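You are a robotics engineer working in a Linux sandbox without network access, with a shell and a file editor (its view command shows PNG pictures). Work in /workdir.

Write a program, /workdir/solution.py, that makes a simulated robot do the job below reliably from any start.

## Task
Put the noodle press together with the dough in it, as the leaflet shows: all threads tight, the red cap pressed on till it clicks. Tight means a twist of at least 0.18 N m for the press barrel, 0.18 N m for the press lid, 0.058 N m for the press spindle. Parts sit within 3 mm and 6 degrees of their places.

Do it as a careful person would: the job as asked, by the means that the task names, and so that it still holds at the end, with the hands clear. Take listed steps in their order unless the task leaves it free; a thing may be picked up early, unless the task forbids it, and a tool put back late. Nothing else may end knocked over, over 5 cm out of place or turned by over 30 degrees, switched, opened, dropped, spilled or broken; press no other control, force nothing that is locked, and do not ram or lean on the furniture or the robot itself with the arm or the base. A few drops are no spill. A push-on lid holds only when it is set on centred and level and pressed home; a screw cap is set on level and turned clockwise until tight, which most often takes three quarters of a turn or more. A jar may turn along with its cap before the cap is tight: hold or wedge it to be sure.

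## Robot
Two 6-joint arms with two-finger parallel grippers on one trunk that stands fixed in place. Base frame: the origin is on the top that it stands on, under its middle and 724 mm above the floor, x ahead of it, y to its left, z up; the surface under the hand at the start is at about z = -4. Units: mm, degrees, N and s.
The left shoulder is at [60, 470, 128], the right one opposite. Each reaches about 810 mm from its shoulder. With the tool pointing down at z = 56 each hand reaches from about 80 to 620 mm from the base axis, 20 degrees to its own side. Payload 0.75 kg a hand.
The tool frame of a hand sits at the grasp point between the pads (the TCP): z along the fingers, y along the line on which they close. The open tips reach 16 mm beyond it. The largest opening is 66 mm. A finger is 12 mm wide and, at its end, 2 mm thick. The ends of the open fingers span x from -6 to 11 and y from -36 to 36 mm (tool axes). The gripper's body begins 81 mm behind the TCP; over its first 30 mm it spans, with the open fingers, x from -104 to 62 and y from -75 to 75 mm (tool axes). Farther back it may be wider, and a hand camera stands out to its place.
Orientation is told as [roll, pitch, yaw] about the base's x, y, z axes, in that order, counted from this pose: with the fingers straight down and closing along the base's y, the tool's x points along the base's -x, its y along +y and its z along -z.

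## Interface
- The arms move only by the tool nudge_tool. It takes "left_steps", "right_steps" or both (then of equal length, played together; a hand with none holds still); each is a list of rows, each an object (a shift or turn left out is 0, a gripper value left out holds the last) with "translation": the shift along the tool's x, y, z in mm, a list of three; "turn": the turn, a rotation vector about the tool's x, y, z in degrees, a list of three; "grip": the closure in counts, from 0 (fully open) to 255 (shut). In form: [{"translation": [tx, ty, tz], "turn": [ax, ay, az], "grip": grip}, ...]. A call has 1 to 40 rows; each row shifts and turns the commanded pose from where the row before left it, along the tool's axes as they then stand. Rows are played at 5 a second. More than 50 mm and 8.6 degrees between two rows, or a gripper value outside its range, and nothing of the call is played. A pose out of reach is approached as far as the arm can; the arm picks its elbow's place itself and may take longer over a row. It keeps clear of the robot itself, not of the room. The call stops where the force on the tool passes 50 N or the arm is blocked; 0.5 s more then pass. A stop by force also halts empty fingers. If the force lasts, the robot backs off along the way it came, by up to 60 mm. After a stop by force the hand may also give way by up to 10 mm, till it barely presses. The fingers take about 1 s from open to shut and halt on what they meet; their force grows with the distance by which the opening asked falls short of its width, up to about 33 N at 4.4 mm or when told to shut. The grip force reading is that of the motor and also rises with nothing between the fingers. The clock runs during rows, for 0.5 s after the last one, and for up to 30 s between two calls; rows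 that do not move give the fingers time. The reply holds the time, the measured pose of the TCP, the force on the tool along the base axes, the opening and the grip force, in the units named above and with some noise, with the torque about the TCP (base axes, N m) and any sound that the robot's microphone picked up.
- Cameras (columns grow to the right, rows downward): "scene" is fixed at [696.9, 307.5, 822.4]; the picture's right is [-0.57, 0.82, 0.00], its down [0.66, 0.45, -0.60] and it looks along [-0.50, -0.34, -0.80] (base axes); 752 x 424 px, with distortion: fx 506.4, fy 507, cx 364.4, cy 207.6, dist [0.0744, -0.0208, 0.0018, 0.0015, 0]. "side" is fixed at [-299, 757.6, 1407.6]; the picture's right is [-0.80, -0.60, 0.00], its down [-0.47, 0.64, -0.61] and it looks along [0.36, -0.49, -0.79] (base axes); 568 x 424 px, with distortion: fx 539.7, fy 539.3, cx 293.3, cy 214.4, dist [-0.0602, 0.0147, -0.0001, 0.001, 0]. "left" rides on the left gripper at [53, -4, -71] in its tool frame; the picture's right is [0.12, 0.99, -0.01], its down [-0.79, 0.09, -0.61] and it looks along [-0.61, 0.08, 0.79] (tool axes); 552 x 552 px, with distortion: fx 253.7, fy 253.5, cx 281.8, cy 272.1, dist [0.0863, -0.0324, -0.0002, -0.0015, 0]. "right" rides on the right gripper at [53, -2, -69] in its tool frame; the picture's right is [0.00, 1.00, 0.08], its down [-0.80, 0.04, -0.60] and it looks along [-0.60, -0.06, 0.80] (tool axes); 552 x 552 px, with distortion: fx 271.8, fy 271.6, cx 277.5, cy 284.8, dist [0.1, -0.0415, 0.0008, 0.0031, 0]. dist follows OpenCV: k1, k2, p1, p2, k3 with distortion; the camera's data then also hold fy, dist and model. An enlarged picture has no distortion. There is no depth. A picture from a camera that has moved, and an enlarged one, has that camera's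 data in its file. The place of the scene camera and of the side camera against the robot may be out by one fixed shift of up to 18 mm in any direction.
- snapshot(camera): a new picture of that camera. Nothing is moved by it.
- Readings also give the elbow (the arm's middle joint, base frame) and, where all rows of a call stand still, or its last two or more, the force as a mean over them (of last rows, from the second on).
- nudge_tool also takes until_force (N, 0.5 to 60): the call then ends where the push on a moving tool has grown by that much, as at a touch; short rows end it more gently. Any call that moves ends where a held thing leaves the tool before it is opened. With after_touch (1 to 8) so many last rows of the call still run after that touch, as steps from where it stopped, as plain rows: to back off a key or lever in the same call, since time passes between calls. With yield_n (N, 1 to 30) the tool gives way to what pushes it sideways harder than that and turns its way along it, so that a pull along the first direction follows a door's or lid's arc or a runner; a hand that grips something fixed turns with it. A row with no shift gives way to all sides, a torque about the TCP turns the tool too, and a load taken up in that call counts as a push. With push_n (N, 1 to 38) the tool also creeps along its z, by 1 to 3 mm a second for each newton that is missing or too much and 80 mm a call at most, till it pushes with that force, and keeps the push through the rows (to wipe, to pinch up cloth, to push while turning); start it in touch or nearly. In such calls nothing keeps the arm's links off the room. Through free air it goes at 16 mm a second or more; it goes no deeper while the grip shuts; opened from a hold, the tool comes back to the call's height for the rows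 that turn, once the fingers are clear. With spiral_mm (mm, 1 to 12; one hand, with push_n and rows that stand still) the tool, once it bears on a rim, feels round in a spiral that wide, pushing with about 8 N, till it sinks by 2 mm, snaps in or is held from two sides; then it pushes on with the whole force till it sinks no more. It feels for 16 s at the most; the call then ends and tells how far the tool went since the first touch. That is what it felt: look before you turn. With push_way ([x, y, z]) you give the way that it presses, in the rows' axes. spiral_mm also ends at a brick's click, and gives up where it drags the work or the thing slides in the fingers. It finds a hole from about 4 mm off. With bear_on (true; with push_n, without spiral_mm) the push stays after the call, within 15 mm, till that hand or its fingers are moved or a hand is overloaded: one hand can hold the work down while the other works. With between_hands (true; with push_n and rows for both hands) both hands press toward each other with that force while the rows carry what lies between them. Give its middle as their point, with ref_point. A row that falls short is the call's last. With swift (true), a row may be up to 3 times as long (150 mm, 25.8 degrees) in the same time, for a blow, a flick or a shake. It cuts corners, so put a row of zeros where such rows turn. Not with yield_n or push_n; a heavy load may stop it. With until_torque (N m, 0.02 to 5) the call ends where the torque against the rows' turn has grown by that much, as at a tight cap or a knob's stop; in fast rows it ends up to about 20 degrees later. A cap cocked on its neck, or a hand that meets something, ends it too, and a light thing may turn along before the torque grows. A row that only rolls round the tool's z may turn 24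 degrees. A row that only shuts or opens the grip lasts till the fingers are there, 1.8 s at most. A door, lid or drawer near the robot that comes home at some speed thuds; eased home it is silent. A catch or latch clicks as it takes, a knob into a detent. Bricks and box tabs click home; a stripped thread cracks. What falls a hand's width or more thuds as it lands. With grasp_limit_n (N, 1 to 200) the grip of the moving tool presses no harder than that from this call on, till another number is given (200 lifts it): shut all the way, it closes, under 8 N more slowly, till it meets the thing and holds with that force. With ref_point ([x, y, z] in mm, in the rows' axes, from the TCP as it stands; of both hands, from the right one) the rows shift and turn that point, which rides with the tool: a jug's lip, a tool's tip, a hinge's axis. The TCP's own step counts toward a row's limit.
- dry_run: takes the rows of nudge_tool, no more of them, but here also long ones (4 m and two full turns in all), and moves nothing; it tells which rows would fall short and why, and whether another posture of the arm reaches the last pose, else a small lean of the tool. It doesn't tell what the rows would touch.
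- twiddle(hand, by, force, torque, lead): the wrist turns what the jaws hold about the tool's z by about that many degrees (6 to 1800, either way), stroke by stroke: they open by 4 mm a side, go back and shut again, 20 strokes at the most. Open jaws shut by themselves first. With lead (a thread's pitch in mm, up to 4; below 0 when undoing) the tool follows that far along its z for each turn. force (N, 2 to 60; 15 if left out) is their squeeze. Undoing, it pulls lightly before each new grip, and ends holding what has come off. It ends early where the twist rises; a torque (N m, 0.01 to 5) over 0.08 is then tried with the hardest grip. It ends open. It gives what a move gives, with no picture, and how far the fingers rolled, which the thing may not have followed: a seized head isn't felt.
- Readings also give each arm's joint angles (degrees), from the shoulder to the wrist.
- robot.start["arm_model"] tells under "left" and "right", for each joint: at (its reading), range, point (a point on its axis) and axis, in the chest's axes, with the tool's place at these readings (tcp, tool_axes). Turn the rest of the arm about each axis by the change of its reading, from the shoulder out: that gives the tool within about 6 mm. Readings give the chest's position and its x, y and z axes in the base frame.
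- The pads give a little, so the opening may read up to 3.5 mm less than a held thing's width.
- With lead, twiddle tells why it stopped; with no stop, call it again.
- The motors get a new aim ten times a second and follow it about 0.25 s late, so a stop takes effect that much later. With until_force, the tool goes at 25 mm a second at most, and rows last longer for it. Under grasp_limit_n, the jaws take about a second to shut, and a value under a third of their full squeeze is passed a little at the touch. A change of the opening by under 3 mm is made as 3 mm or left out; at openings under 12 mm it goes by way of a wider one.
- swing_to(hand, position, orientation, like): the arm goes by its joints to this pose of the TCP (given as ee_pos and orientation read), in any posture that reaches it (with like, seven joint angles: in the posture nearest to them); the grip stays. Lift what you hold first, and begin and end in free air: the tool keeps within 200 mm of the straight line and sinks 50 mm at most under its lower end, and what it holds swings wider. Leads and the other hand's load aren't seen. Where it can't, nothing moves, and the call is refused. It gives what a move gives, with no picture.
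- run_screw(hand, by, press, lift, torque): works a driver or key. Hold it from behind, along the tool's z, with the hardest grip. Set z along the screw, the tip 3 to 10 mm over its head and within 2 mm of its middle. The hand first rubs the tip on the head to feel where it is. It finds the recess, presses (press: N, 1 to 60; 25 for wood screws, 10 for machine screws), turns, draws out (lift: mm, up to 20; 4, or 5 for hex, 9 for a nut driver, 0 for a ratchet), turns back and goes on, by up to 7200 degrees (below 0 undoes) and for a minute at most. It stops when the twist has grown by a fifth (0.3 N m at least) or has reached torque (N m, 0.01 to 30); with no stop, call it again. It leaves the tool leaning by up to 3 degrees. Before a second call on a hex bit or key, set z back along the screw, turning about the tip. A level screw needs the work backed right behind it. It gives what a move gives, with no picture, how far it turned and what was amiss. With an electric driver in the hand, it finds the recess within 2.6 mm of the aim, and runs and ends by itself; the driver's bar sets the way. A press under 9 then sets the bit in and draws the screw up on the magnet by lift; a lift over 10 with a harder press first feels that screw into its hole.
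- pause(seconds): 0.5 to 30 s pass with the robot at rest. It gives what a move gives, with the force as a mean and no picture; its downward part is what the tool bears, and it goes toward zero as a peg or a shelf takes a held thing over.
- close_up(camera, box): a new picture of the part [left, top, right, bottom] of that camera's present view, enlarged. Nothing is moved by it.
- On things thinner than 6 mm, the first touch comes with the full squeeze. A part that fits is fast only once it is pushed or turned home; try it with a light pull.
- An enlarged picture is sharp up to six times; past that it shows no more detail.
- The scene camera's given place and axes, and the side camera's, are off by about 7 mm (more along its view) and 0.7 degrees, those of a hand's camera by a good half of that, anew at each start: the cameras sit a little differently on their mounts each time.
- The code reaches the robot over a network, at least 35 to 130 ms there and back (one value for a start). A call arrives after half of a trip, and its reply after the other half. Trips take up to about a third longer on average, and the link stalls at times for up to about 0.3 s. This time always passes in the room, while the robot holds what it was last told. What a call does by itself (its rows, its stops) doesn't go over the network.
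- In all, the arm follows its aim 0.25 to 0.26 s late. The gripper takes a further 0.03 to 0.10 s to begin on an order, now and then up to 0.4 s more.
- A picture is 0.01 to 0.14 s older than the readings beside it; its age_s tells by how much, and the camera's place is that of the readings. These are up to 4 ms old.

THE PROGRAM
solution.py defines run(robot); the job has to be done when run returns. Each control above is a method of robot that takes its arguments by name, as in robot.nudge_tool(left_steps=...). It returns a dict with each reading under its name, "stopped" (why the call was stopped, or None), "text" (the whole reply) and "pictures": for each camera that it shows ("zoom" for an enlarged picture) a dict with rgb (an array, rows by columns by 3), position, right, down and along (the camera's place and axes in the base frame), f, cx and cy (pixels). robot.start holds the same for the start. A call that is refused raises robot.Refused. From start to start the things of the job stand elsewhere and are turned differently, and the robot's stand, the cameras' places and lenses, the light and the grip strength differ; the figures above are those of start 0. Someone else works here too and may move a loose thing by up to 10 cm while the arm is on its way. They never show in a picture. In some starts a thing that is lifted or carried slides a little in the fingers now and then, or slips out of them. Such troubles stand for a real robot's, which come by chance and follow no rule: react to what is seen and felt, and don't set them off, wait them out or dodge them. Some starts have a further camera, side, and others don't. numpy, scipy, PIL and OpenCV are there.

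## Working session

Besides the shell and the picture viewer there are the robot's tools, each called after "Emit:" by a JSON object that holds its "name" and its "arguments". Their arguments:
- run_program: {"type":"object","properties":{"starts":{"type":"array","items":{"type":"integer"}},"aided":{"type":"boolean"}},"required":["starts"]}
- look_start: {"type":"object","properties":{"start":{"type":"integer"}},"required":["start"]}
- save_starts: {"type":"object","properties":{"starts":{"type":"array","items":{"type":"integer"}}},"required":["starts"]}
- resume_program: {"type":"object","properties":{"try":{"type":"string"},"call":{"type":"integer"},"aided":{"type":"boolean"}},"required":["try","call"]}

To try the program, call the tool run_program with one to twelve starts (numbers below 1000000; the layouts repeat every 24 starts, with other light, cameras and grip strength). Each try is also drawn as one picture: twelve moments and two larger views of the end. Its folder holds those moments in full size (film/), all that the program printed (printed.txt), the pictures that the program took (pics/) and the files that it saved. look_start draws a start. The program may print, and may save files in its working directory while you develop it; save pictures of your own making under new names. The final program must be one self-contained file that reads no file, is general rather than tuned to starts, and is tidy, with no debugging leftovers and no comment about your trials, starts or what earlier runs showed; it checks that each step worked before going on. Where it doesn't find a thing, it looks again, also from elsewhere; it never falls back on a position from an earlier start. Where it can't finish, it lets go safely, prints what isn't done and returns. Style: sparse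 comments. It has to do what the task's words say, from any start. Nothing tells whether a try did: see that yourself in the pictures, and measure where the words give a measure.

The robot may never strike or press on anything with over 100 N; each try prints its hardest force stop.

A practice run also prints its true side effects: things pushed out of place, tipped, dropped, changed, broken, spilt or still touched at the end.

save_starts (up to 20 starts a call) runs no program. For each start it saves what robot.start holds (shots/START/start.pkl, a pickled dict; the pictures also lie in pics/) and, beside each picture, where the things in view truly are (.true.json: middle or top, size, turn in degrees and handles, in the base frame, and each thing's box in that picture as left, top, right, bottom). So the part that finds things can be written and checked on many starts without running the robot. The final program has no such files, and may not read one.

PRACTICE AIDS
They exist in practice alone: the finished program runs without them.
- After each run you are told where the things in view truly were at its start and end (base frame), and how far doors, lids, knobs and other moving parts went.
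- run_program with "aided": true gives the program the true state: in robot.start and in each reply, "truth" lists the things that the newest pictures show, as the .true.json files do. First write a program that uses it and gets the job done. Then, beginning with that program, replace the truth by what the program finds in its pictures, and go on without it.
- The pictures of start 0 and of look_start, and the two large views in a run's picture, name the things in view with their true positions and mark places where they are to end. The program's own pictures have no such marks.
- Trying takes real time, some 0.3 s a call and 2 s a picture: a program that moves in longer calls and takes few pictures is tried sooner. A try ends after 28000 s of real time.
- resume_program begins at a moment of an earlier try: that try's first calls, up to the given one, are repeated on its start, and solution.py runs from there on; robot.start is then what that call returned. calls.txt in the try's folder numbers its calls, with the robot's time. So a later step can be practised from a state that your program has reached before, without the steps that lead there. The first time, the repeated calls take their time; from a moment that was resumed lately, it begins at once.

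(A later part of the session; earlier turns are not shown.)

```bash
cd /workdir && cat src/a_base.py src/b_shapes.py src/c_parts.py
```

```text
import collections
import functools
import itertools
import math

import cv2
import numpy as np
from scipy.spatial.transform import Rotation

X, Y, Z = np.eye(3)
DOWN = np.diag([-1.0, 1.0, -1.0])


# ---------------------------------------------------------------- frames

def unit(v):
    return v / np.maximum(np.linalg.norm(v, axis=-1, keepdims=True), 1e-12)


def length(v):
    return float(np.linalg.norm(v))


def apart(a, b):
    """The distance between points as seen from above."""
    return np.linalg.norm((np.asarray(a) - b)[..., :2], axis=-1)


def best_of(marked):
    return max(marked, key=lambda entry: entry[0])


def rot(vector):
    return cv2.Rodrigues(np.asarray(vector, float))[0]


def rotvec(matrix):
    return Rotation.from_matrix(matrix[:3, :3]).as_rotvec()


def frame(axes=None, at=(0, 0, 0)):
    m = np.eye(4)
    if axes is not None:
        m[:3, :3] = axes[:3, :3]
    m[:3, 3] = at
    return m


def rigid(m):
    """The frame with its axes set square again."""
    return frame(rot(rotvec(m)), m[:3, 3])


def shift(x=0.0, y=0.0, z=0.0):
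    return frame(at=(x, y, z))


def turn(axis, degrees):
    return frame(rot(np.asarray(axis) * math.radians(degrees)))


def inv(m):
    return frame(m[:3, :3].T, -m[:3, :3].T @ m[:3, 3])


def carry(m, points):
    return np.asarray(points, float) @ m[:3, :3].T + m[:3, 3]


def moved(m, twist):
    """The frame shifted by twist[:3] and turned about its own origin by twist[3:]."""
    return frame(rot(twist[3:6]) @ m[:3, :3], m[:3, 3] + twist[:3])


def difference(a, b):
    return np.r_[a[:3, 3] - b[:3, 3], rotvec(a[:3, :3] @ b[:3, :3].T)]


def angle_between(a, b):
    return math.degrees(math.atan2(length(np.cross(a, b)), float(np.dot(a, b))))


def heading(v):
    return math.degrees(math.atan2(v[1], v[0]))


def wrapped(degrees, period=360.0):
    return (degrees + period / 2) % period - period / 2


def swing(a, b):
    """The least rotation that takes direction a to direction b."""
    return turn(unit(np.cross(a, b)), angle_between(a, b))


# ---------------------------------------------------------------- shapes

class Lathe:
    """A solid of revolution, given to within rough mm by an anticlockwise outline of (radius, height)."""

    def __init__(self, outline, place=None, smooth=(), rough=0.1):
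        self.a, self.rough = np.array(outline, float), rough
        self.d = np.roll(self.a, -1, axis=0) - self.a
        self.normal = unit(self.d[:, ::-1] * [1, -1])
        self.corner_normal = unit(self.normal + np.roll(self.normal, 1, axis=0))
        self.creases = [i for i, (r, _) in enumerate(self.a) if r > 0 and i not in smooth]
        self.place = np.eye(4) if place is None else place

    def edges(self, eye, step):
        """Points, tangents, outward normals and outline positions of creases and silhouettes."""
        spot, phi, normal, upright = [], [], [], []
        far, toward = math.hypot(eye[0], eye[1]), math.atan2(eye[1], eye[0])
        for i, (r, z) in enumerate(self.a):
            count = int(np.clip(2 * math.pi * r / step, 12, 120)) if r > 0 else 0
            ring = (np.arange(count) + 0.37 * i) * 2 * math.pi / max(count, 1)
            if i not in self.creases:
                facing = np.c_[far * np.cos(ring - toward) - r, 0 * ring + eye[2] - z] @ self.normal[[i - 1, i]].T
                ring = ring[facing.prod(axis=1) < 0]
            spot += [i] * len(ring)
            phi += list(ring)
            normal += [self.corner_normal[i]] * len(ring)
            upright += [False] * len(ring)
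        for i, (a, d, n) in enumerate(zip(self.a, self.d, self.normal)):
            reach = n[0] * a[0] + n[1] * (a[1] - eye[2])
            if n[0] > 0.05 and abs(reach) < n[0] * far:
                count = max(1, round(length(d) / step))
                for side in (-1, 1):
                    spot += list(i + (np.arange(count) + 0.5) / count)
                    phi += [toward + side * math.acos(reach / (n[0] * far))] * count
                    normal += [n] * count
                    upright += [True] * count
        spot, phi = np.array(spot, float), np.array(phi)
        out = np.c_[np.cos(phi), np.sin(phi), 0 * phi]
        along = spun(unit(self.d[spot.astype(int)]), out)
        tangents = np.where(np.array(upright)[:, None], along, np.cross(Z, out))
        return spun(self.outline_at(spot), out), tangents, spun(np.array(normal), out), spot

    def outline_at(self, spot):
        return self.a[spot.astype(int)] + self.d[spot.astype(int)] * (spot % 1)[:, None]

    def on_outline(self, r, z):
        r, z = r - self.a[:, 0], z - self.a[:, 1]
        along = (r * self.d[:, 0] + z * self.d[:, 1]) / (self.d ** 2).sum(1)
        return (along >= 0) & (along <= 1) & (abs(r * self.normal[:, 0] + z * self.normal[:, 1]) < 0.01)

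    def hides(self, points, eye):
        (x, y, z), (dx, dy, dz) = points.T[:, :, None], (eye - points).T[:, :, None]
        nr, nz = self.normal.T
        rest = (self.normal * self.a).sum(1) - nz * z
        a = nr ** 2 * (dx * dx + dy * dy) - (nz * dz) ** 2 + 1e-9
        b = nr ** 2 * (x * dx + y * dy) + rest * nz * dz
        root = np.sqrt(np.maximum(b * b - a * (nr ** 2 * (x * x + y * y) - rest ** 2), 0))
        t = np.array([-b - root, -b + root]) / a
        hit = (t > 0) & (t < 1) & self.on_outline(np.hypot(x + t * dx, y + t * dy), z + t * dz)
        return hit.any(axis=(0, 2))


class Square(Lathe):
    """Like a Lathe, but of square section; the outline gives half the width."""

    FACES = np.array([X, Y, -X, -Y])

    def edges(self, eye, step):
        rows = []
        for out in self.FACES:
            side = np.cross(Z, out)
            for i in self.creases:
                (r, z), (nr, nz) = self.a[i], self.corner_normal[i]
                for u in np.linspace(-0.8, 0.8, max(3, round(2 * r / step))):
                    rows.append((r * (out + u * side) + z * Z, side, nr * out + nz * Z, i))
            for i, (a, d, n) in enumerate(zip(self.a, self.d, self.normal)):
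                if a[0] > 0 and abs(n[0]) > 0.9:
                    for u in np.linspace(0.1, 0.9, max(3, round(length(d) / step))):
                        r, z = a + u * d
                        rows.append((r * (out + side) + z * Z, Z, n[0] * (out + side), i + u))
        return tuple(np.array(column, float) for column in zip(*rows))

    def hides(self, points, eye):
        (x, y, z), (dx, dy, dz) = points.T[:, :, None], (eye - points).T[:, :, None]
        nr, nz = self.normal.T
        r, dr = np.array([x, y, -x, -y]), np.array([dx, dy, -dx, -dy])
        t = ((self.normal * self.a).sum(1) - nr * r - nz * z) / (nr * dr + nz * dz + 1e-9)
        wide = np.maximum(abs(x + t * dx), abs(y + t * dy))
        return ((t > 0) & (t < 1) & self.on_outline(wide, z + t * dz)).any(axis=(0, 2))


class Fingers:
    """The outline of both fingers as the hand's own camera sees it, in the tool frame."""

    CORNERS = np.array([[16.27, 18.98, -24], [8.49, 1.68, 15.09], [8.56, 0.01, 15.04],
                        [-1.19, -0.11, 14.79], [-22.61, 5.85, -44]])
    place, rough = np.eye(4), 0.1

    def __init__(self, gap):
        self.sides = [(self.CORNERS + Y * gap / 2) * [1, side, 1] for side in (-1, 1)]

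    def edges(self, eye, step):
        rows = [(a + u * (b - a), unit(b - a), Z, 0)
                for side in self.sides for a, b, count in zip(side, side[1:], (24, 2, 12, 24))
                for u in np.linspace(0, 1, count + 2)[1:-1]]
        return tuple(np.array(column, float) for column in zip(*rows))

    def hides(self, points, eye):
        return np.zeros(len(points), bool)

    def cover(self, view, tool):
        for side in self.sides:
            p = view.project(carry(tool, side))
            p[[0, 4]] = p[[1, 3]] + 12000 * unit(p[[0, 4]] - p[[1, 3]])
            cv2.fillPoly(view.free, [np.int32(p)], 0)
            cv2.polylines(view.free, [np.int32(p)], False, 0, 7)


def spun(rz, out):
    return out * rz[:, :1] + Z * rz[:, 1:]


class Body:
    """A shape, which is a list of solids, at a pose and a scale."""

    def __init__(self, solids, pose, scale):
        self.solids, self.pose, self.scale = solids, pose, scale

    def local(self, solid, points):
        return carry(inv(solid.place), carry(inv(self.pose), points) / self.scale)

    def hides(self, points, eye):
        return np.any([s.hides(self.local(s, points), self.local(s, eye)) for s in self.solids], axis=0)

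    def edges(self, eye, step):
        """Points and tangents of the edges that can be seen from eye."""
        found = []
        for k, solid in enumerate(self.solids):
            points, tangents, normals, spot = solid.edges(self.local(solid, eye), step)
            axes = (self.pose @ solid.place)[:3, :3].T
            points = carry(self.pose, carry(solid.place, points) * self.scale)
            found.append((points, tangents @ axes, normals @ axes, spot + 100 * k))
        points, tangents, normals, spot = map(np.concatenate, zip(*found))
        seen = ~self.hides(points + 0.08 * normals, eye)
        return points[seen], tangents[seen], spot[seen]


# ---------------------------------------------------------------- the press's shapes, at full scale

STAND = [Lathe([(54, 0), (70, 0), (72, 3.3), (72, 10), (70.05, 13.1), (53.95, 13.1), (51.95, 10.4), (51.95, 3.3)],
               smooth=(0, 1)),
         Lathe([(19, 54.3), (35.9, 54.3), (35.9, 62), (26.3, 62), (26.3, 72), (25.2, 74), (23.7, 72.7), (23.7, 70),
                (19, 70)], smooth=(4, 7))]
DIE = [Lathe([(0, 0), (22, 0), (22.9, 0.9), (22.9, 9.1), (22.05, 10), (0, 10)], smooth=(1,))]
BARREL = [Lathe([(28.1, 0), (30.5, 0), (30.5, 15), (28.5, 17.1), (27, 17.1), (27, 82.8), (26.9, 94.3), (26.1, 95),
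                 (24.7, 95), (23.6, 94), (23.6, 12.1), (27.1, 12.1), (27.1, 1)])]
DOUGH = [Lathe([(0, 0), (13.5, 0.1), (17.5, 2.1), (19.4, 6.2), (19.7, 25), (19.5, 43.5), (17.7, 47.8), (14, 49.9),
                (0, 50)], smooth=range(9), rough=0.9)]
PISTON = [Lathe([(0, 0), (21.9, 0), (22.9, 1), (22.9, 10.9), (21.9, 12), (7, 12), (7, 24.9), (6, 26), (0, 26)],
                smooth=(1,))]
LID = [Lathe([(27.2, 0), (31, 0), (31, 15.9), (29, 18), (13, 18), (12.9, 29.9), (7.8, 30), (6.5, 28.8), (6.5, 12),
              (27.2, 12)], smooth=(8,))]
SPINDLE = [Lathe([(0, 0), (5.4, 0), (6, 0.6), (6, 55), (10.72, 55), (10.72, 67.1), (0, 67.1)], smooth=(1,)),
           Lathe([(0, 80.6), (2.96, 80.6), (2.96, 90.2), (2, 91.3), (0, 91.3)], smooth=(1,)),
           Square([(0, 67.25), (4.27, 67.25), (4.27, 80.45), (0, 80.45)])]
HANDLE = [Square([(5.35, -7), (10.4, -7), (10.4, 7), (5.35, 7)], shift(z=7))] + [
    Lathe([(0, 10.4), (4.1, 10.4), (4.1, 26), (6.7, 26), (6.7, 64), (4.8, 66), (0, 66)], shift(z=7) @ turn(Y, way))
    for way in (90, -90)]
CAP = [Lathe([(0, 0), (10.05, 0), (10.05, 10.8), (6.7, 15.05), (3.6, 16.25), (0, 16.45)], smooth=(3, 4), rough=0.2)]
BOARD = np.array([170.0, 410.0, 12.0])  # half its depth, half its length, its thickness
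```

```bash
cd /workdir && cat src/d_fit.py src/e_arm.py
```

```text
# ---------------------------------------------------------------- fitting shapes to edges

class View:
    """A picture without distortion, with the camera's pose and a mask of what the fingers leave free."""

    def __init__(self, rgb, f, centre, pose, free=None):
        self.rgb, self.f, self.centre, self.pose = rgb, f, np.array(centre, float), pose
        self.free = np.ones(rgb.shape[:2], np.uint8) if free is None else free

    @property
    def eye(self):
        return self.pose[:3, 3]

    def project(self, points):
        p = (np.asarray(points, float) - self.eye) @ self.pose[:3, :3]
        return p[..., :2] / np.maximum(p[..., 2:], 1e-3) * self.f + self.centre

    def rays(self, pixels):
        p = (np.asarray(pixels, float) - self.centre) / self.f
        return np.concatenate([p, np.ones_like(p[..., :1])], axis=-1) @ self.pose[:3, :3].T

    def on_level(self, pixels, z):
        rays = self.rays(pixels)
        return self.eye + rays * (z - self.eye[2]) / np.minimum(rays[..., 2:], -1e-3)

    def shows(self, points):
        return lookup(self.free, self.project(points)) > 0

    def pixel_size(self, point):
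        return float((point - self.eye) @ self.pose[:3, 2]) / self.f

    @functools.lru_cache(maxsize=6)
    def blurred(self, sigma):
        return cv2.GaussianBlur(cv2.LUT(self.rgb, np.log(np.arange(25, 281, dtype=np.float32))), (0, 0), sigma)

    @functools.lru_cache(maxsize=8)
    def slants(self, sigma):
        """At each pixel, the doubled angle of the edge there as a vector, short where the edge is faint."""
        dy, dx = np.gradient(self.blurred(0.7 * sigma), axis=(0, 1))
        xx, yy, xy = (np.einsum("ijk,ijk->ij", a, b) for a, b in ((dx, dx), (dy, dy), (dx, dy)))
        field = np.dstack([xx - yy, 2 * xy]) / (xx + yy + np.float32(0.04 / sigma) ** 2)[..., None]
        return cv2.GaussianBlur(field, (0, 0), 0.7 * sigma) * self.free[..., None]

    def normals(self, points, tangents):
        return unit(self.project(points + 0.01 * tangents) - self.project(points))[:, ::-1] * [1, -1]

    def likeness(self, points, normals, sigma):
        """From -1 to 1, how well the edges at these points agree with the given normals."""
        nx, ny = normals.T
        found = lookup(self.slants(sigma), self.project(points))
        return (found * np.c_[nx * nx - ny * ny, 2 * nx * ny]).sum(-1).mean(-1)

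    def crossings(self, pixels, normals, reach, most=8):
        """Offsets and strengths of the sharp edges met along each normal."""
        pitch = max(1, round(reach / 14))
        offsets = np.arange(-math.ceil(reach / pitch) - 3, math.ceil(reach / pitch) + 4) * pitch
        line = pixels[:, None] + offsets[:, None] * normals[:, None]
        image, aside = self.blurred(0.6 * pitch), normals[:, None, ::-1] * [pitch, -pitch]
        profile = np.mean([cv2.remap(image, np.float32(line + k * aside), None, cv2.INTER_LINEAR,
                                     borderMode=cv2.BORDER_REPLICATE) for k in (-3, -1.5, 0, 1.5, 3)], axis=0)
        slope = np.gradient(profile, axis=1)
        tint = slope - slope.mean(axis=2, keepdims=True)
        slope = np.sqrt((slope ** 2 + 3 * tint ** 2).mean(axis=2))
        sharp = slope - cv2.erode(slope, np.ones((1, 7), np.uint8))
        left, mid, right = slope[:, :-2], slope[:, 1:-1], slope[:, 2:]
        peak = (mid > left) & (mid >= right) & (lookup(self.free, line[:, 1:-1]) > 0)
        strength = peak * sharp[:, 1:-1] ** 2 / (sharp[:, 1:-1] ** 2 + 0.018 ** 2)
        at = offsets[1:-1] + peak * pitch * (right - left) / np.maximum(2 * (2 * mid - left - right), 1e-9)
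        best = np.argsort(-strength, axis=1)[:, :most]
        return np.take_along_axis(at, best, 1), np.take_along_axis(strength, best, 1)


def lookup(image, pixels):
    u, v = np.moveaxis(np.rint(np.clip(pixels, -1, 1e5)).astype(int), -1, 0)
    inside = (u >= 0) & (v >= 0) & (u < image.shape[1]) & (v < image.shape[0])
    return image[v * inside, u * inside] * inside.reshape(inside.shape + (1,) * (image.ndim - 2))


def outline(view, body, others=(), spacing=6.0):
    """The body's unhidden edge points, with their pixels and their normals in the picture."""
    step = max(0.8, spacing * abs(view.pixel_size(body.pose[:3, 3])))
    points, tangents, spot = body.edges(view.eye, step)
    seen = view.shows(points)
    for other in others:
        seen[seen] = ~other.hides(points[seen] + 0.3 * unit(view.eye - points[seen]), view.eye)
    return points[seen], view.project(points[seen]), view.normals(points[seen], tangents[seen]), spot[seen]


def agreement(view, bodies, shifts, sigma, others=(), most=120):
    """How well the bodies' outline agrees with the view's edges, for each of many shifts."""
    points, _, normals, _ = map(np.concatenate, zip(*[outline(view, body, [*bodies[:k], *bodies[k + 1:], *others])
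                                                      for k, body in enumerate(bodies)]))
    if len(points) < 10:
        return np.zeros(len(shifts))
    some = np.linspace(0, len(points) - 1, min(most, len(points))).astype(int)
    return view.likeness(points[some] + shifts[:, None], normals[some], sigma)


def likeliest(view, guesses, shifts, others=()):
    """The guess, a list of bodies, that agrees best with the view when moved by one of the evenly spaced shifts."""
    pitch = length(shifts[1] - shifts[0]) / abs(view.pixel_size(guesses[0][-1].pose[:3, 3]))
    sigma = np.clip(round(1.6 * pitch) / 2, 1, 8)
    marks = np.array([agreement(view, bodies, shifts, sigma, others) for bodies in guesses])
    which, where = np.unravel_index(np.argmax(marks), marks.shape)
    return [Body(body.solids, shift(*shifts[where]) @ body.pose, body.scale) for body in guesses[which]]


def level_grid(reach, pitch):
    steps = np.arange(-math.ceil(reach / pitch), math.ceil(reach / pitch) + 1) * pitch
    return np.stack(np.meshgrid(steps, steps, [0.0]), -1).reshape(-1, 3)


class Fit:
    """Finds the x, within spread of zero, for which the bodies place(x) lie best on the views' edges."""

    def __init__(self, views, place, spread, others=(), rounds=(1, 0.5, 0.2, 0.05), paired=False):
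        self.views, self.place, self.others, self.paired = views, place, list(others), paired
        self.spread = np.array(spread, float)
        self.u = np.zeros(len(spread))
        self.support, self.count = 0.0, 0
        self.random = np.random.default_rng(0)
        for share in rounds:
            self.improve(share)
        self.x = self.u * self.spread
        self.bodies = place(self.x)
        self.pose = self.bodies[0].pose

    def measure(self, share):
        bodies = self.place(self.u * self.spread)
        nudged = [self.place((self.u + 1e-3 * e) * self.spread) for e in np.eye(len(self.u))]
        for k, body in enumerate(bodies):
            for view in [self.views[k]] if self.paired else self.views:
                points, pixels, normals, _ = outline(view, body, bodies[:k] + bodies[k + 1:] + self.others)
                if len(points) < 5:
                    continue
                local = carry(inv(body.pose), points) / body.scale
                slope = np.array([((view.project(carry(b[k].pose, local * b[k].scale)) - pixels) * normals).sum(1)
                                  for b in nudged]).T * 1e3
                wobble = share * math.sqrt((slope ** 2).sum(1).mean())
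                blur = max(0.7, 0.2 * wobble, body.solids[0].rough / view.pixel_size(points.mean(0)))
                at, strength = view.crossings(pixels, normals, min(max(2.5 * wobble + 3, 3 * blur), 60))
                yield slope / blur, at / blur, strength

    def improve(self, share):
        found = list(self.measure(share))
        if not found:
            self.support, self.count = 0.0, 0
            return
        slope, at, strength = map(np.concatenate, zip(*found))
        size = len(self.u)
        trust = min(0.5, 80 / len(at))

        def match(steps, width):
            return strength * np.exp(-0.5 * ((at - (steps @ slope.T)[..., None]) / width) ** 2)

        def merit(steps, width):
            return trust * match(steps, width).max(2).sum(1) - 0.25 * ((self.u + steps) ** 2).sum(1)

        steps = self.random.normal(0, share, (150 if share > 0.1 else 5, size))
        steps = np.vstack([np.zeros(size), steps[np.argsort(-merit(steps, 2.0))[:11]]])
        for width in (2.0, 2.0, 1.6, 1.3, 1.0, 1.0, 1.0):
            weights = match(steps, width)
            weights /= weights.sum(2, keepdims=True) + 0.25
            total = weights.sum(2)
            stiffness = trust * (slope.T * total[:, None]) @ slope
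            pull = trust * (weights * at).sum(2) @ slope - 0.5 * self.u
            steps = np.linalg.solve(stiffness + 0.5 * np.eye(size), pull[..., None])[..., 0]
        best = int(np.argmax(merit(steps, 1.0)))
        self.u = self.u + steps[best]
        self.support, self.count = float(match(steps[best:best + 1], 1.5).max(2).mean()), len(at)
        self.covariance = np.linalg.inv(stiffness[best] + 0.01 * np.eye(size)) * np.outer(self.spread, self.spread)


def fit_rigid(views, bodies, centre, spread, others=()):
    """Fit the bodies as one, shifting them along and turning them about the axes of centre."""
    def motion(x):
        return centre @ moved(np.eye(4), x) @ inv(centre)

    return Fit(views, lambda x: [Body(b.solids, motion(x) @ b.pose, b.scale) for b in bodies], spread, others,
               rounds=(1, 0.6, 0.3, 0.12, 0.05))


# ---------------------------------------------------------------- arms

LINKS = np.array([[0, 0, 0], [0, 0, 0], [59.55, 0, 300], [0, 0, 200], [0, 0, 100], [0, 0, 199.72]])
JOINT_AXES = (Z, Y, Y, Z, Y, Z)
JOINT_LOW = np.radians([-170, -23, 34, -130, 14, -171])
JOINT_HIGH = np.radians([170, 66, 165, 130, 123, 171])
USUAL_JOINTS = np.radians([0, 20, 70, 0, 90, 0])
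# Prior spread of joint offsets, joint gains, sag per N m, base shift and camera mount.
ERROR_SPREAD = np.r_[np.radians([2, 1, 1, 4, 2.5, 1.5]), [0.003] * 6, np.radians([0.03, 0.1]),
                     [1.5] * 3, [0.4, 0.3, 0.6], np.radians([0.1] * 3)]
GIVE = np.radians([0, 0.165, 0.14, 0.5, 0.5, 0])
WIDEST = 66.0


class Trouble(Exception):
    """A step did not go as planned."""


class Kinematics:
    """One arm's chain, as its motors read it and, with the estimated errors, as it truly stands."""

    def __init__(self, shoulder):
        self.shoulder = shoulder
        self.errors = np.zeros(len(ERROR_SPREAD))

    def forward(self, q):
        axes, at, lines = np.eye(3), self.shoulder, []
        for link, axis, angle in zip(LINKS, JOINT_AXES, q):
            at = at + axes @ link
            axes = axes @ rot(axis * angle)
            lines.append((axes @ axis, at))
        return frame(axes, at), *np.swapaxes(lines, 0, 1)

    def inverse(self, pose, roll=0.0):
        wrist = pose[:3, 3] - LINKS[5, 2] * pose[:3, 2] - self.shoulder
        upper, fore, far = length(LINKS[2]), 300.0, length(wrist)
        crook = math.atan2(LINKS[2, 0], LINKS[2, 2])
        bend = math.acos(max(-1.0, min(1.0, (far ** 2 - upper ** 2 - fore ** 2) / (2 * upper * fore))))
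        lean = math.acos(wrist[2] / far) - math.atan2(fore * math.sin(bend), upper + fore * math.cos(bend))
        waist = math.atan2(wrist[1], wrist[0])
        m = (rot(Z * waist) @ rot(Y * (lean + bend))).T @ pose[:3, :3]
        return np.array([waist, lean - crook, bend + crook, math.atan2(m[1, 2], m[0, 2]),
                         math.acos(np.clip(m[2, 2], -1, 1)),
                         roll + wrapped(math.atan2(m[2, 1], -m[2, 0]) - roll, 2 * math.pi)])

    def jacobian(self, q, point):
        _, axes, origins = self.forward(q)
        return np.hstack([np.cross(axes, point - origins), axes]).T

    def gravity(self, q, load=0.0):
        pose, axes, o = self.forward(q)
        centres = np.array([0.3 * o[1] + 0.7 * o[2], (o[2] + o[3]) / 2, (o[3] + o[4]) / 2,
                            carry(pose, [-8, 0, -116]), o[5]])
        weights = 0.00981 * np.array([0.8, 0.32, 0.41, 0.72, load]) * (np.arange(1, 6) >= np.arange(6)[:, None])
        lever = weights @ centres - weights.sum(1)[:, None] * o
        return lever[:, 0] * axes[:, 1] - lever[:, 1] * axes[:, 0]

    def error_terms(self, q, load):
        return np.hstack([np.eye(6), np.diag(q - USUAL_JOINTS), np.diag(self.gravity(q, load) - 4)[:, 1:3]])

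    def true_pose(self, q, load=0.0):
        return shift(*self.errors[14:17]) @ self.forward(q + self.error_terms(q, load) @ self.errors[:14])[0]

    def true_inverse(self, pose, roll=0.0, load=0.0):
        q = self.inverse(shift(*-self.errors[14:17]) @ pose, roll)
        return q - self.error_terms(q - self.errors[:6], load) @ self.errors[:14]

    def lag(self, q, load):
        """How far the joints' aims have to lead them: against gravity, and either way against friction."""
        torque = self.gravity(q, load)
        return -GIVE * torque, np.radians([0.27, 0.12 + 0.075 * abs(torque[1]), 0.42, 0.07, 0.05, 0.25])


def within_limits(q, margin=0.0):
    return bool(np.all(q > JOINT_LOW + math.radians(margin)) and np.all(q < JOINT_HIGH - math.radians(margin)))


def dense(stops):
    return np.vstack([stops[0]] + [np.linspace(a, b, 2 + int((abs(b - a) * [20, 20, 20, 8, 8, 6]).max()))[1:]
                                   for a, b in zip(stops, stops[1:])])


def row(step):
    return {"translation": step[:3, 3].tolist(), "turn": np.degrees(rotvec(step)).tolist()}


class Arm(Kinematics):
    def __init__(self, robot, name):
        start, model = robot.start, robot.start["arm_model"][name]
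        chest = frame(np.array(start["chest axes"]).T, start["chest position"])
        super().__init__(np.round(chest[:3, 3]) + model["point"][1])
        self.robot, self.name, self.side = robot, name, np.sign(self.shoulder[1])
        self.lens = start["pictures"].get(name) or robot.snapshot(camera=name)["pictures"][name]
        tool = chest @ frame(np.array(model["tool_axes"]).T, model["tcp"])
        self.given_mount = inv(rigid(tool)) @ camera_pose(self.lens)
        self.mount = self.given_mount
        self.load, self.held, self.clicked = 0.0, None, False
        self.read(start)
        self.forget_aim()

    def read(self, reply):
        self.reply = reply
        self.gap = reply[self.name + "_finger_gap"]
        axes = Rotation.from_euler("xyz", reply[self.name + "_orientation"], degrees=True).as_matrix() @ DOWN
        pose = frame(axes, reply[self.name + "_ee_pos"])
        q = np.radians(np.delete(reply[self.name + "_joint angles"], 2))
        q[[0, 3, 5]] *= -self.side
        weight = np.repeat([1 / 0.08, 1 / 0.0007], 3)
        self.q = q + np.linalg.lstsq(np.vstack([self.jacobian(q, pose[:3, 3]) * weight[:, None], np.eye(6) / 0.0005]),
                                     np.r_[difference(pose, self.forward(q)[0]) * weight, np.zeros(6)], rcond=None)[0]
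        return reply

    @property
    def tool(self):
        return self.true_pose(self.q, self.load)

    @property
    def camera(self):
        return self.tool @ moved(self.mount, self.errors[17:])

    def joints_for(self, pose, roll=None):
        return self.true_inverse(pose, self.q[5] if roll is None else roll, self.load)

    def play(self, rows, **options):
        try:
            self.read(self.robot.nudge_tool(**{self.name + "_steps": rows}, **options))
        except self.robot.Refused as refusal:
            self.forget_aim()
            raise Trouble(f"a move of the {self.name} arm was refused: {refusal}") from refusal
        self.clicked |= "snap" in self.reply["text"] or "click" in self.reply["text"]
        if self.reply["stopped"]:
            self.forget_aim()
        return self.reply

    def forget_aim(self):
        self.aim, self.unsure = self.q + self.lag(self.q, self.load)[0], True

    def steer(self, aims, still=1, **options):
        """Play rows through these joint aims."""
        poses = [self.forward(q)[0] for q in [self.aim, *aims]]
        rows = [row(inv(a) @ b) for a, b in zip(poses, poses[1:])] + [{}] * still
        self.aim = aims[-1]
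        for first in range(0, len(rows), 40):
            if self.play(rows[first:first + 40], **options)["stopped"]:
                raise Trouble(f"the {self.name} arm was stopped: {self.reply['stopped']}")

    def follow(self, path, speed=30.0, free=True):
        """Follow a path of joint readings, at most speed mm a row, easing in and out."""
        path = dense([self.q, *path])
        poses = [self.forward(q)[0] for q in path]
        steps = np.array([difference(b, a) for a, b in zip(poses, poses[1:])])
        cost = np.maximum(np.linalg.norm(steps[:, :3], axis=1) / speed, np.linalg.norm(steps[:, 3:], axis=1) / 0.125)
        cost = np.r_[0, np.cumsum(np.maximum(cost, abs(np.diff(path[:, 2])) / 0.12) + 1e-6)]
        pace = np.convolve(np.ones(math.ceil(cost[-1])), np.ones(3 if cost[-1] * speed > 12 else 2))
        marks = np.cumsum(pace) / pace.sum() * cost[-1]
        aims, last = [], self.q
        sag, friction = self.lag(last, self.load)
        way = np.clip((self.aim - last - sag) / friction, -1, 1)
        for q in np.array([np.interp(marks, cost, joint) for joint in path.T]).T:
            sag, friction = self.lag(q, self.load)
            way, last = np.clip(way + 6 * (q - last) / friction, -1, 1), q
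            aims.append(q + sag + 0.95 * way * friction)
        self.steer(aims)
        if free:
            self.learn_aim(poses[-1])

    def learn_aim(self, expected):
        """The commanded pose cannot be read, so it is tracked by where free moves end."""
        miss = difference(self.forward(self.q)[0], expected)
        self.unsure |= length(miss[:3]) > 5 or length(miss[3:]) > 0.025
        miss *= 1 if self.unsure else np.repeat([0.4, 0.15], 3)
        self.aim, self.unsure = self.inverse(moved(self.forward(self.aim)[0], miss), self.aim[5]), False

    def line(self, start, goal, roll):
        step = difference(goal, start)
        path = []
        for share in np.linspace(0, 1, 2 + int(length(step[:3]) / 12 + length(step[3:]) / 0.1))[1:]:
            path.append(self.joints_for(moved(start, share * step), roll))
            roll = path[-1][5]
        return path

    def glide(self, goal, speed=12.0, free=True):
        self.follow(self.line(self.tool, goal, self.q[5]), speed, free)

    def miss(self, goal, point):
        return difference(goal @ shift(*point), self.tool @ shift(*point))

    def settle(self, goal, point, across, height, tries=6):
        """Come down to the goal. The joints stick on short moves, so a miss is mended by a new approach."""
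        for attempt in range(tries):
            if attempt:
                self.glide(shift(z=9) @ goal, 6, free=False)
            self.glide(goal, 6 if attempt else 10)
            miss, slack = self.miss(goal, point), 1 + 0.12 * attempt
            if length(miss[:2]) < across * slack and abs(miss[2]) < height * slack and length(miss[3:]) < 0.02:
                return True
        return False

    def bear(self, force):
        """Press straight down from where the tool stands, with about this force."""
        torque = -force / 1000 * self.jacobian(self.q, self.forward(self.q)[0][:3, 3])[2]
        sag, friction = self.lag(self.q, self.load)
        aim = self.q + sag + GIVE * torque + 0.6 * friction * np.clip(torque, -1, 1)
        self.steer(list(np.linspace(self.aim, np.r_[aim[:5], self.aim[5]], 2 + int(force / 5))[1:]), still=0)

    def set_gap(self, gap, force=200):
        grip = int(np.clip(round(255 * (1 - gap / WIDEST)), 0, 255))
        self.play([{"grip": grip}, {}, {}], grasp_limit_n=force)

    def snap_round(self, points):
        lens, p = self.lens, carry(inv(self.camera), points)
        p = np.clip(p[:, :2] / np.maximum(p[:, 2:], 5), -1.15, 1.15)
        r = np.minimum((p ** 2).sum(1, keepdims=True), 1.3)
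        p = p * (1 + lens["dist"][0] * r + lens["dist"][1] * r * r) * lens["f"] + [lens["cx"], lens["cy"]]
        p /= len(lens["rgb"])
        side = np.clip(np.ptp(p, axis=0).max(), 0.2, 1)
        return self.snap(*np.clip((p.min(0) + p.max(0) - side) / 2, 0, 1 - side), side)

    def snap(self, left, top, side):
        """An enlarged picture of a square, given in shares of the hand camera's view."""
        left, top, side = (int(share * len(self.lens["rgb"])) for share in (left, top, side))
        box = [left, top, left + side, top + side]
        picture = self.robot.close_up(camera=self.name, box=box)["pictures"]["zoom"]
        self.q = self.inverse(camera_pose(picture) @ inv(self.given_mount), self.q[5])
        view = View(picture["rgb"], picture["f"], (picture["cx"], picture["cy"]), self.camera)
        Fingers(self.gap).cover(view, self.tool)
        return view


def camera_pose(picture):
    return rigid(frame(np.array([picture["right"], picture["down"], picture["along"]]).T, picture["position"]))
```

```bash
cd /workdir && cat src/f_calib.py src/g_world.py src/h_sight.py
```

```text
# ---------------------------------------------------------------- calibration

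def calibrate_mount(arm, roll):
    """Find the camera's true place on the hand from the outline of the fingers at two openings."""
    arm.follow([np.radians([-35 * arm.side, 0, 90, 0, 90, roll])], 40)
    shots = []
    for gap in (24.0, WIDEST):
        arm.set_gap(gap)
        view = arm.snap_round(carry(arm.tool, [[4, -62, 0], [4, 62, 0]]))
        shots.append((View(view.rgb, view.f, view.centre, arm.given_mount), Fingers(arm.gap)))
    mount, support = fit_mount(shots, arm.given_mount)
    if support > 0.6:
        arm.mount = mount
    return arm.mount is mount


def fit_mount(shots, given):
    grid = np.stack(np.meshgrid(*[np.arange(-n, n + 1, 1.0) for n in (14, 12, 18)]), -1).reshape(-1, 3)
    merit = -1e-4 * (grid ** 2).sum(1)
    for view, fingers in shots:
        points, _, normals, _ = outline(view, Body([fingers], np.eye(4), 1.0))
        normals *= 4 * np.sign(points[:, 1:2])
        grey, pixels = view.blurred(1.5).mean(2), view.project(points[::2] + grid[:, None])
        merit += np.clip(lookup(grey, pixels - normals[::2]) - lookup(grey, pixels + normals[::2]), -0.4, 0.4).mean(1)
    eye, offset = frame(at=given[:3, 3]), shift(*grid[np.argmax(merit)])

    def hand(x):
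        return offset @ moved(eye, x) @ inv(eye)

    spread = np.repeat([1.5, 0.005], 3)
    fit = Fit([view for view, _ in shots], lambda x: [Body([f], hand(x), 1.0) for _, f in shots], spread, paired=True)
    return inv(hand(fit.x)) @ given, fit.support


class Calibration:
    """Both arms' errors, the parts' scale and the board's height, from sightings of things upright on the board."""

    def __init__(self, arms):
        self.arms, self.sightings = arms, []
        self.scale, self.board = 0.955, 7.0

    def add(self, arm, mark, pose, height, covariance):
        """pose is that of the point which lies height (unscaled) above the foot of the thing called mark."""
        seen = inv(arm.camera) @ pose
        seen[:3, 3] /= self.scale
        noise = covariance[:5, :5] + np.diag([0.3, 0.3, 0.4, 0.003, 0.003]) ** 2
        self.sightings.append((arm, arm.q, arm.error_terms(arm.q, arm.load), mark, seen, height,
                               np.linalg.inv(np.linalg.cholesky(noise))))

    def count(self, arm):
        return sum(sighting[0] is arm for sighting in self.sightings)

    def doubt(self, arm):
        """Roughly by how many radians the arm's camera may still be misjudged."""
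        return 0.05 / (1 + self.count(arm)) ** 1.5

    def linearised(self, sighting, marks):
        arm, q, terms, mark, seen, height, whiten = sighting
        size = len(ERROR_SPREAD)
        q = q + terms @ arm.errors[:14]
        tool = arm.forward(q)[0]
        camera = tool @ moved(arm.mount, arm.errors[17:])
        pose = camera @ frame(seen, seen[:3, 3] * self.scale)
        ray, axes = pose[:3, 3] - camera[:3, 3], tool[:3, :3]
        slope = np.zeros((6, 2 * size + 2 + 2 * len(marks)))
        own = slope[:, self.arms.index(arm) * size:]
        own[:, :14] = arm.jacobian(q, pose[:3, 3]) @ terms
        own[:3, 14:23] = np.hstack([np.eye(3), axes, np.cross(axes.T, ray).T])
        own[3:, 20:23] = axes
        slope[:3, 2 * size:2 * size + 2] = np.c_[ray / self.scale - height * Z, -Z]
        slope[:2, 2 * size + 2 + 2 * marks.index(mark):][:, :2] = -np.eye(2)
        miss = np.r_[pose[:3, 3] + arm.errors[14:17] - (self.board + height * self.scale) * Z, -pose[1, 2], pose[0, 2]]
        return whiten @ slope[:5], whiten @ miss

    def solve(self, rounds=1):
        marks = list(dict.fromkeys(s[3] for s in self.sightings))
        spread = np.r_[ERROR_SPREAD, ERROR_SPREAD, 0.025, 6.0, [1e4] * 2 * len(marks)]
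        size = len(ERROR_SPREAD)
        for _ in range(rounds):
            slope, miss = map(np.array, zip(*[self.linearised(s, marks) for s in self.sightings]))
            slope *= spread
            now = np.r_[self.arms[0].errors, self.arms[1].errors, self.scale - 0.955, self.board - 7.0,
                        np.zeros(2 * len(marks))] / spread
            weight = np.ones(len(miss))
            for _ in range(6):
                a = (slope * weight[:, None, None]).reshape(-1, len(now))
                step = -np.linalg.solve(a.T @ a + np.eye(len(now)), a.T @ (miss * weight[:, None]).ravel() + now)
                self.misses = ((miss + slope @ step) ** 2).sum(1)
                weight = (1 + self.misses / 12) ** -0.5
            step *= spread
            for k, arm in enumerate(self.arms):
                arm.errors = arm.errors + step[k * size:(k + 1) * size]
            self.scale += step[2 * size]
            self.board += step[2 * size + 1]


# ---------------------------------------------------------------- the parts and the room between them

TIP = np.array([3.0, 0.0, 15.0])
REST = np.radians([-8, -15, 100, 0, 95, 0])


class Part:
    """A part is held where it is width wide, with the fingertips at the height tips.

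    Coming down on the press it first meets it at the height entry, and it ends at the height seat.
    """

    def __init__(self, name, solids, tips, width, entry, seat, mass, force=200, twist=0.0):
        self.name, self.solids, self.tips, self.width = name, solids, tips, width
        self.entry, self.seat, self.mass, self.force, self.twist = entry, seat, mass, force, twist
        self.hull = [(s.place, s.a[:, 0].max() * (1.3 if isinstance(s, Square) else 1), *np.sort(s.a[:, 1])[[0, -1]])
                     for s in solids]
        self.cloud = np.vstack([carry(place, ring(radius, z, 10)) for place, radius, low, high in self.hull
                                for z in np.linspace(low, high, 2 + int((high - low) / 30))])
        self.radius, self.height = np.hypot(*self.cloud.T[:2]).max(), self.cloud[:, 2].max()
        self.rise = self.height - tips + 25
        self.anchor, self.base, self.moves = None, None, 0
        self.lost, self.fallen, self.misses = True, False, []

    def miss(self):
        """Note that the part is not where it was thought to be."""
        self.lost = self.fallen = True
        self.misses.append(self.pose[:3, 3])

    def put(self, arm, pose, held=False):
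        """Note the pose relative to the arm, so that it gains from later calibration."""
        self.anchor, self.base = (arm, None if held else arm.q, arm.load, rigid(inv(arm.tool) @ pose)), None

    def attach(self, base, relative):
        self.base = base, relative

    @property
    def pose(self):
        if self.base:
            return self.base[0].pose @ self.base[1]
        arm, q, load, relative = self.anchor
        return (arm.tool if q is None else arm.true_pose(q, load)) @ relative


def ring(radius, z, count):
    angles = np.arange(count) * 2 * math.pi / count
    return np.c_[radius * np.cos(angles), radius * np.sin(angles), np.full(count, z)]


def block(xs, ys, zs):
    return np.stack(np.meshgrid(xs, ys, zs), -1).reshape(-1, 3).astype(float)


def finger_cloud(gap):
    slices = [block(np.linspace(-1.5 - 0.37 * d, 9 + 0.2 * d, 3), gap / 2 + np.linspace(0, 2 + 0.44 * d, 2), [15.5 - d])
              for d in (0, 8, 18, 30, 45, 60, 78)]
    return np.vstack([points * [1, side, 1] for points in slices for side in (-1, 1)])


PALM = np.vstack([block(np.linspace(-40, 62, 6), np.linspace(-75, 75, 9), [-81, -111]),
                  block([-104, -83, -62], np.linspace(-40, 40, 5), [-81, -111, -140]),
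                  block([-45, 0, 45], [-45, 0, 45], [-140, -170, -200]),
                  block([42, 66], [-14, 14], [-68])])


def hull_distance(points, hull):
    """The least distance from the points to cylinders, each given as frame, radius, low and high end."""
    least = math.inf
    for place, radius, low, high in hull:
        x, y, z = carry(inv(place), points).T
        out, along = np.hypot(x, y) - radius, np.maximum(low - z, z - high)
        least = min(least, np.where((out > 0) & (along > 0), np.hypot(out, along), np.maximum(out, along)).min())
    return least


class Bench:
    """Where everything is, and how the arms get about between the things."""

    def __init__(self, robot):
        self.arms = self.left, self.right = [Arm(robot, "left"), Arm(robot, "right")]
        self.calibration = Calibration(self.arms)
        self.parts = [Part("stand", STAND, 65.5, 52.6, 0, 0, 0.25),
                      Part("die", DIE, 4.5, 45.8, 74, 70, 0.05),
                      Part("barrel", BARREL, 73, 54, 74, 62, 0.12, twist=0.18),
                      Part("dough", DOUGH, 36, 39, 157, 80, 0.06, force=3),
                      Part("piston", PISTON, 15.5, 14, 157, 131, 0.02),
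                      Part("lid", LID, 20, 26, 157, 145, 0.06, twist=0.18),
                      Part("spindle", SPINDLE, 55, 21.8, 175, 157, 0.05, twist=0.058),
                      Part("handle", HANDLE, 3.5, 20.8, 248, 224, 0.05),
                      Part("cap", CAP, 4, 20, 248, 238, 0.0)]
        (self.stand, self.die, self.barrel, self.dough, self.piston, self.lid, self.spindle, self.handle,
         self.cap) = self.parts
        self.marks = [self.stand, self.die, self.piston, self.lid]
        self.press, self.fixtures = [self.stand], []
        self.board = shift(318, -28)

    @property
    def scale(self):
        return self.calibration.scale

    @property
    def level(self):
        return self.calibration.board

    def body(self, part, pose=None):
        return Body(part.solids, part.pose if pose is None else pose, self.scale)

    def cloud(self, part, pose=None):
        return carry(part.pose if pose is None else pose, part.cloud * self.scale)

    def middle(self, part, pose=None):
        return carry(part.pose if pose is None else pose, Z * part.height * self.scale / 2)

    def inset(self, points):
        """How far the points lie inside the board's edge."""
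        return (BOARD[:2] * self.scale - abs(carry(inv(self.board), points)[..., :2])).min(-1)

    def grounded(self, points):
        """The points of the board, or of the table beside it, that lie under these."""
        return points * [1, 1, 0] + Z * (self.level - BOARD[2] * (self.inset(points) < 0))[..., None]

    def on_press(self, part):
        if part.lost or part is self.stand:
            return not part.lost and len(self.press) > 1
        middle = self.middle(part)
        return bool(self.stand.anchor) and apart(middle, self.stand.pose[:3, 3]) < 40 and middle[2] > self.level + 55

    def hull(self, part, pose=None):
        pose, s = part.pose if pose is None else pose, self.scale
        if part is self.handle and part in self.press:
            return [(pose, 66 * s, -part.seat * s, part.height * s)]
        legs = [(pose, 66 * s, 0, 42 * s), (pose, 50 * s, 0, 54 * s)] * (part is self.stand)
        return [(pose @ frame(m, m[:3, 3] * s), r * s, low * s, high * s) for m, r, low, high in part.hull] + legs

    def others(self, *but):
        return [part for part in self.parts if part.anchor and part not in but]

    def known(self, *but):
        return [part for part in self.others(*but) if not (self.stand if part in self.press else part).lost]

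    def neighbours(self, part, within):
        """The loose parts near this one, the nearest first."""
        gaps = {other: apart(self.middle(other), self.middle(part)) for other in self.known(part, *self.press)}
        return sorted((other for other in gaps if gaps[other] < within), key=gaps.get)

    def obstacles(self, *but):
        post = (shift(), 50, 0, 600)
        return [post] + [cylinder for part in self.others(*but) for cylinder in self.hull(part)]

    def clearance(self, points, obstacles):
        """The least distance from the points to the obstacles and to the leaflet, which leans behind the board."""
        x, y, z = carry(inv(self.board), points).T
        leaflet = np.maximum(0.9 * (170 * self.scale - x) + 0.43 * z, abs(y) - 250)
        return min(hull_distance(points, obstacles), leaflet.min())

    def arm_cloud(self, arm, q, hand):
        origins = arm.forward(q)[2]
        forearm = np.linspace(origins[2], origins[4], 8)[2:, None] + 32 * np.array([X, -X, Y, -Y, -Z])
        return np.vstack([carry(arm.true_pose(q, arm.load), hand), *forearm])

    def hand_cloud(self, arm):
        held = [carry(inv(arm.tool), self.cloud(arm.held))] if arm.held else []
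        return np.vstack([PALM, finger_cloud(arm.gap), *held])

    def raised(self, arm, q, hand, floor):
        """Joints with the hand lifted above floor, and drawn in so that the elbow stays bent."""
        pose = arm.forward(q)[0]
        far = max(576, length(carry(pose, -LINKS[5]) - arm.shoulder))
        pose[2, 3] += max(0, floor - carry(pose, hand)[:, 2].min())
        wrist = carry(pose, -LINKS[5]) - arm.shoulder
        pose[:2, 3] -= unit(wrist[:2]) * max(0, length(wrist[:2]) - math.sqrt(max(far ** 2 - wrist[2] ** 2, 9e4)))
        return np.clip(arm.inverse(pose, q[5]), JOINT_LOW, JOINT_HIGH)

    def travel(self, arm, goal):
        """Go to these joints by the lowest way that leaves room."""
        hand, obstacles, ways = self.hand_cloud(arm), self.obstacles(arm.held), []

        def room(path):
            points = np.vstack([self.arm_cloud(arm, q, hand) for q in path])
            return min(self.clearance(points, obstacles), points[:, 2].min() - self.level)

        wanted = min(25, room([arm.q, goal]) - 2)
        far = np.linalg.norm(carry(arm.tool, hand) - carry(arm.true_pose(goal), hand), axis=1).min() > 60
        for aside, floor in itertools.product((0, -0.2, 0.2, -0.4, 0.4), (0, 70, 115, 150, 190, 230, 280)[2 * far:]):
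            legs = [(0, 70), (aside, 70), (aside, floor)] if aside else [(0, floor)]
            out, back = ([self.raised(arm, q + np.eye(6)[0] * waist, hand, self.level + height) for waist, height in legs]
                         for q in (arm.q, goal))
            path = dense([arm.q, *out, *back[::-1], goal])
            ways.append((room(path), path))
            if ways[-1][0] >= wanted:
                break
        clear, path = best_of(ways)
        if clear < min(wanted - 3, 3):
            raise Trouble(f"the {arm.name} arm has no free way")
        arm.follow(path, 28 if arm.held else 40)

    def park(self, arm):
        rest = REST * [arm.side, 1, 1, 1, 1, 1]
        if abs(arm.q - rest).max() > 0.1:
            self.travel(arm, rest)


# ---------------------------------------------------------------- looking

# The tilts at which each part can come to rest, the likeliest first.
TILTS = {"stand": (0,), "die": (0, 90), "barrel": (93, 0, 180), "dough": (0, 90), "piston": (0, 139, 180),
         "lid": (0, 143, 180), "spindle": (0, 85), "handle": (0,), "cap": (0, 90, 180)}


def upright(pose):
    return frame(swing(pose[:3, 2], Z) @ pose, pose[:3, 3])


def tilt_of(pose):
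    return angle_between(pose[:3, 2], Z)


def lying(pose):
    return abs(pose[2, 2]) < 0.5


def better(*fits):
    return max(fits, key=lambda fit: fit.support)


class Watcher(Bench):
    """Finds and measures the parts with the hands' cameras."""

    def picture(self, arm, points, margin):
        sideways = np.vstack([arm.camera[:3, :2].T, -arm.camera[:3, :2].T])
        return arm.snap_round((points + margin * sideways[:, None]).reshape(-1, 3))

    def turned(self, part, pose, rotation):
        """The pose after a rotation, given in the base's axes, about the part's middle."""
        middle = shift(*self.middle(part, pose))
        return middle @ rotation @ inv(middle) @ pose

    def resting(self, part):
        pose = part.pose
        return self.turned(part, pose, swing(pose[:3, 2], Z)) if tilt_of(pose) < 5 + 200 * self.doubt else pose

    def rest(self, part, tilt):
        """The part's pose when it rests at this tilt with its middle over the origin."""
        pose = turn(Y, -tilt) @ shift(z=-part.height * self.scale / 2)
        return shift(z=-self.cloud(part, pose)[:, 2].min()) @ pose

    def rests(self, part, tilt):
        period = 360 if tilt % 180 else 180 if part is self.handle else 1
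        return [turn(Z, yaw) @ self.rest(part, tilt) for yaw in range(0, period, 12)]

    @property
    def doubt(self):
        return max(self.calibration.doubt(arm) for arm in self.arms)

    def match(self, view, part, poses, shifts, spread, others=()):
        """The best fit from these guesses; a part that lies is tried both ways round."""
        def fitted(guesses):
            bodies = likeliest(view, [[self.body(part, pose)] for pose in guesses], shifts, others)
            return fit_rigid([view], bodies, shift(*self.middle(part, bodies[0].pose)), spread, others)

        fit = fitted(poses)
        return better(fit, fitted([self.turned(part, fit.pose, turn(Z, 180))])) if lying(fit.pose) else fit

    def locate(self, arm, part, reach=6.0):
        """Measure a part that is within reach mm of where it is thought to be."""
        pose, doubt = self.resting(part), self.calibration.doubt(arm)
        if part in (self.dough, self.cap) and tilt_of(pose) < 1 and not self.on_press(part):
            pose = frame(pose, self.grounded(pose[:3, 3]))
        view = self.picture(arm, self.cloud(part, pose), reach + 3)
        others = [self.body(other) for other in self.known(part)]
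        spread = np.r_[1.0, 1.0, 1.5 + 80 * doubt, [0.012 + doubt] * 3]
        if part is self.handle or tilt_of(pose) > 1:
            spread[2:] += [1.5, 0.04, 0.04, 0.04]
        elif part in (self.dough, self.cap):
            spread[2:] *= 0.05
        shifts = level_grid(reach, max(1.0, reach / 20))
        fit = self.match(view, part, [pose], shifts, spread, others)
        for tilt in TILTS[part.name] * part.fallen:
            guesses = [shift(*self.grounded(self.middle(part))) @ rest for rest in self.rests(part, tilt)]
            fit = better(fit, self.match(view, part, guesses, shifts, [1, 1, 1.5, 0.02, 0.02, 0.1], others))
        if part is self.handle or (fit.support < 0.58 and part not in (self.dough, self.spindle)):
            tilted = [self.turned(part, fit.pose, turn(axis, lean)) for axis in ring(1, 0, 12) for lean in (8, 16, 26)]
            fit = better(fit, self.match(view, part, tilted, level_grid(6, 1.0), spread * 2, others))
        if part is self.spindle:
            spun_round = [fit.pose @ turn(Z, yaw) for yaw in range(0, 90, 5)]
            fit = self.match(view, part, spun_round, level_grid(0.4, 0.4), [*spread[:5], 0.05], others)
        if fit.support < 0.45 or fit.count < 40:
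            return False
        part.moves += int(apart(fit.pose[:3, 3], pose[:3, 3]) > 5 + 1500 * self.doubt)
        part.put(arm, fit.pose)
        sunk = self.level - part.pose[2, 3]
        if abs(sunk) < 5 + 600 * doubt and tilt_of(part.pose) < 4 + 400 * doubt:
            if part not in self.marks:
                ray = self.middle(part) - view.eye
                part.put(arm, shift(*ray * sunk / ray[2]) @ part.pose)
            elif fit.support > 0.55:
                self.calibration.add(arm, (part.name, part.moves), frame(part.pose, self.middle(part)),
                                     part.height / 2, fit.covariance)
                self.calibration.solve(2)
        return True

    def locate_press(self, arm, reach=6.0):
        """Measure what has been built so far, most closely at its top."""
        fixed = [part for part in self.press if part is self.stand or part.twist]
        top = shift(z=(fixed[-1].seat + fixed[-1].height) * self.scale)
        cloud = np.vstack([self.cloud(part) for part in fixed])
        view = self.picture(arm, cloud[cloud[:, 2] > cloud[:, 2].max() - 110], reach + 3)
        others = [self.body(other) for other in self.known(*fixed)]
        bodies = likeliest(view, [[self.body(part) for part in fixed]], level_grid(reach, max(1.0, reach / 20)), others)
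        fit = fit_rigid([view], bodies, bodies[0].pose @ top, [1.0, 1.0, 1.5, 0.012, 0.012, 0.03], others)
        if fit.support < 0.45 or fit.count < 40:
            return False
        self.stand.put(arm, upright(fit.pose @ top) @ inv(top))
        return True

    def check_press(self, arm):
        self.stand.lost = not self.locate_press(arm, 10) and not self.locate_press(arm, 45)
        if self.stand.lost:
            raise Trouble("the press is not where it was")

    def measure_held(self, arm):
        """Measure how the held part sits between the fingers, where it may have slid or swung."""
        part, tips = arm.held, arm.tool @ shift(*TIP)
        view = self.picture(arm, self.cloud(part), 12)
        spread = {self.dough: [1.5, 0.1, 0.1, 0.001, 0.001, 0.001],
                  self.cap: [1.5, 0.5, 1.5, 0.004, 0.008, 0.004]}.get(part, [1.5, 1.0, 2.0, 0.03, 0.05, 0.03])
        fit = fit_rigid([view], [self.body(part)], tips, spread)
        if fit.support < 0.65 and part is not self.dough:
            swung = [[self.body(part, tips @ turn(Y, lean) @ inv(tips) @ part.pose)] for lean in range(-24, 25, 3)]
            bodies = likeliest(view, swung, level_grid(10, 1.0) @ tips[:3, [0, 2, 1]].T)
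            fit = better(fit, fit_rigid([view], bodies, tips, spread))
        if fit.support < 0.45:
            return False
        part.put(arm, fit.pose, held=True)
        return True

    def vantages(self, arm, part):
        """Joints from which the camera sees the part, in order round it."""
        middle, hand, obstacles, found = self.middle(part), self.hand_cloud(arm), self.obstacles(arm.held), []
        outward = heading(middle - arm.shoulder)
        for yaw in range(-150, 151, 30):
            for lean in (0, 15, 30, 45):
                pose = (shift(*middle) @ turn(Z, outward) @ turn(Y, -lean) @ turn(Z, yaw) @ frame(DOWN)
                        @ shift(-5, 0, -65 - 0.6 * part.radius - 0.5 * part.height))
                q = arm.joints_for(pose, 0)
                if within_limits(q, 2) and self.clearance(self.arm_cloud(arm, q, hand), obstacles) > 30:
                    eye = carry(pose, arm.mount[:3, 3])
                    if hull_distance(np.linspace(middle, eye, 20), self.obstacles(part)) > 10:
                        found.append(q)
                        break
        return found
```

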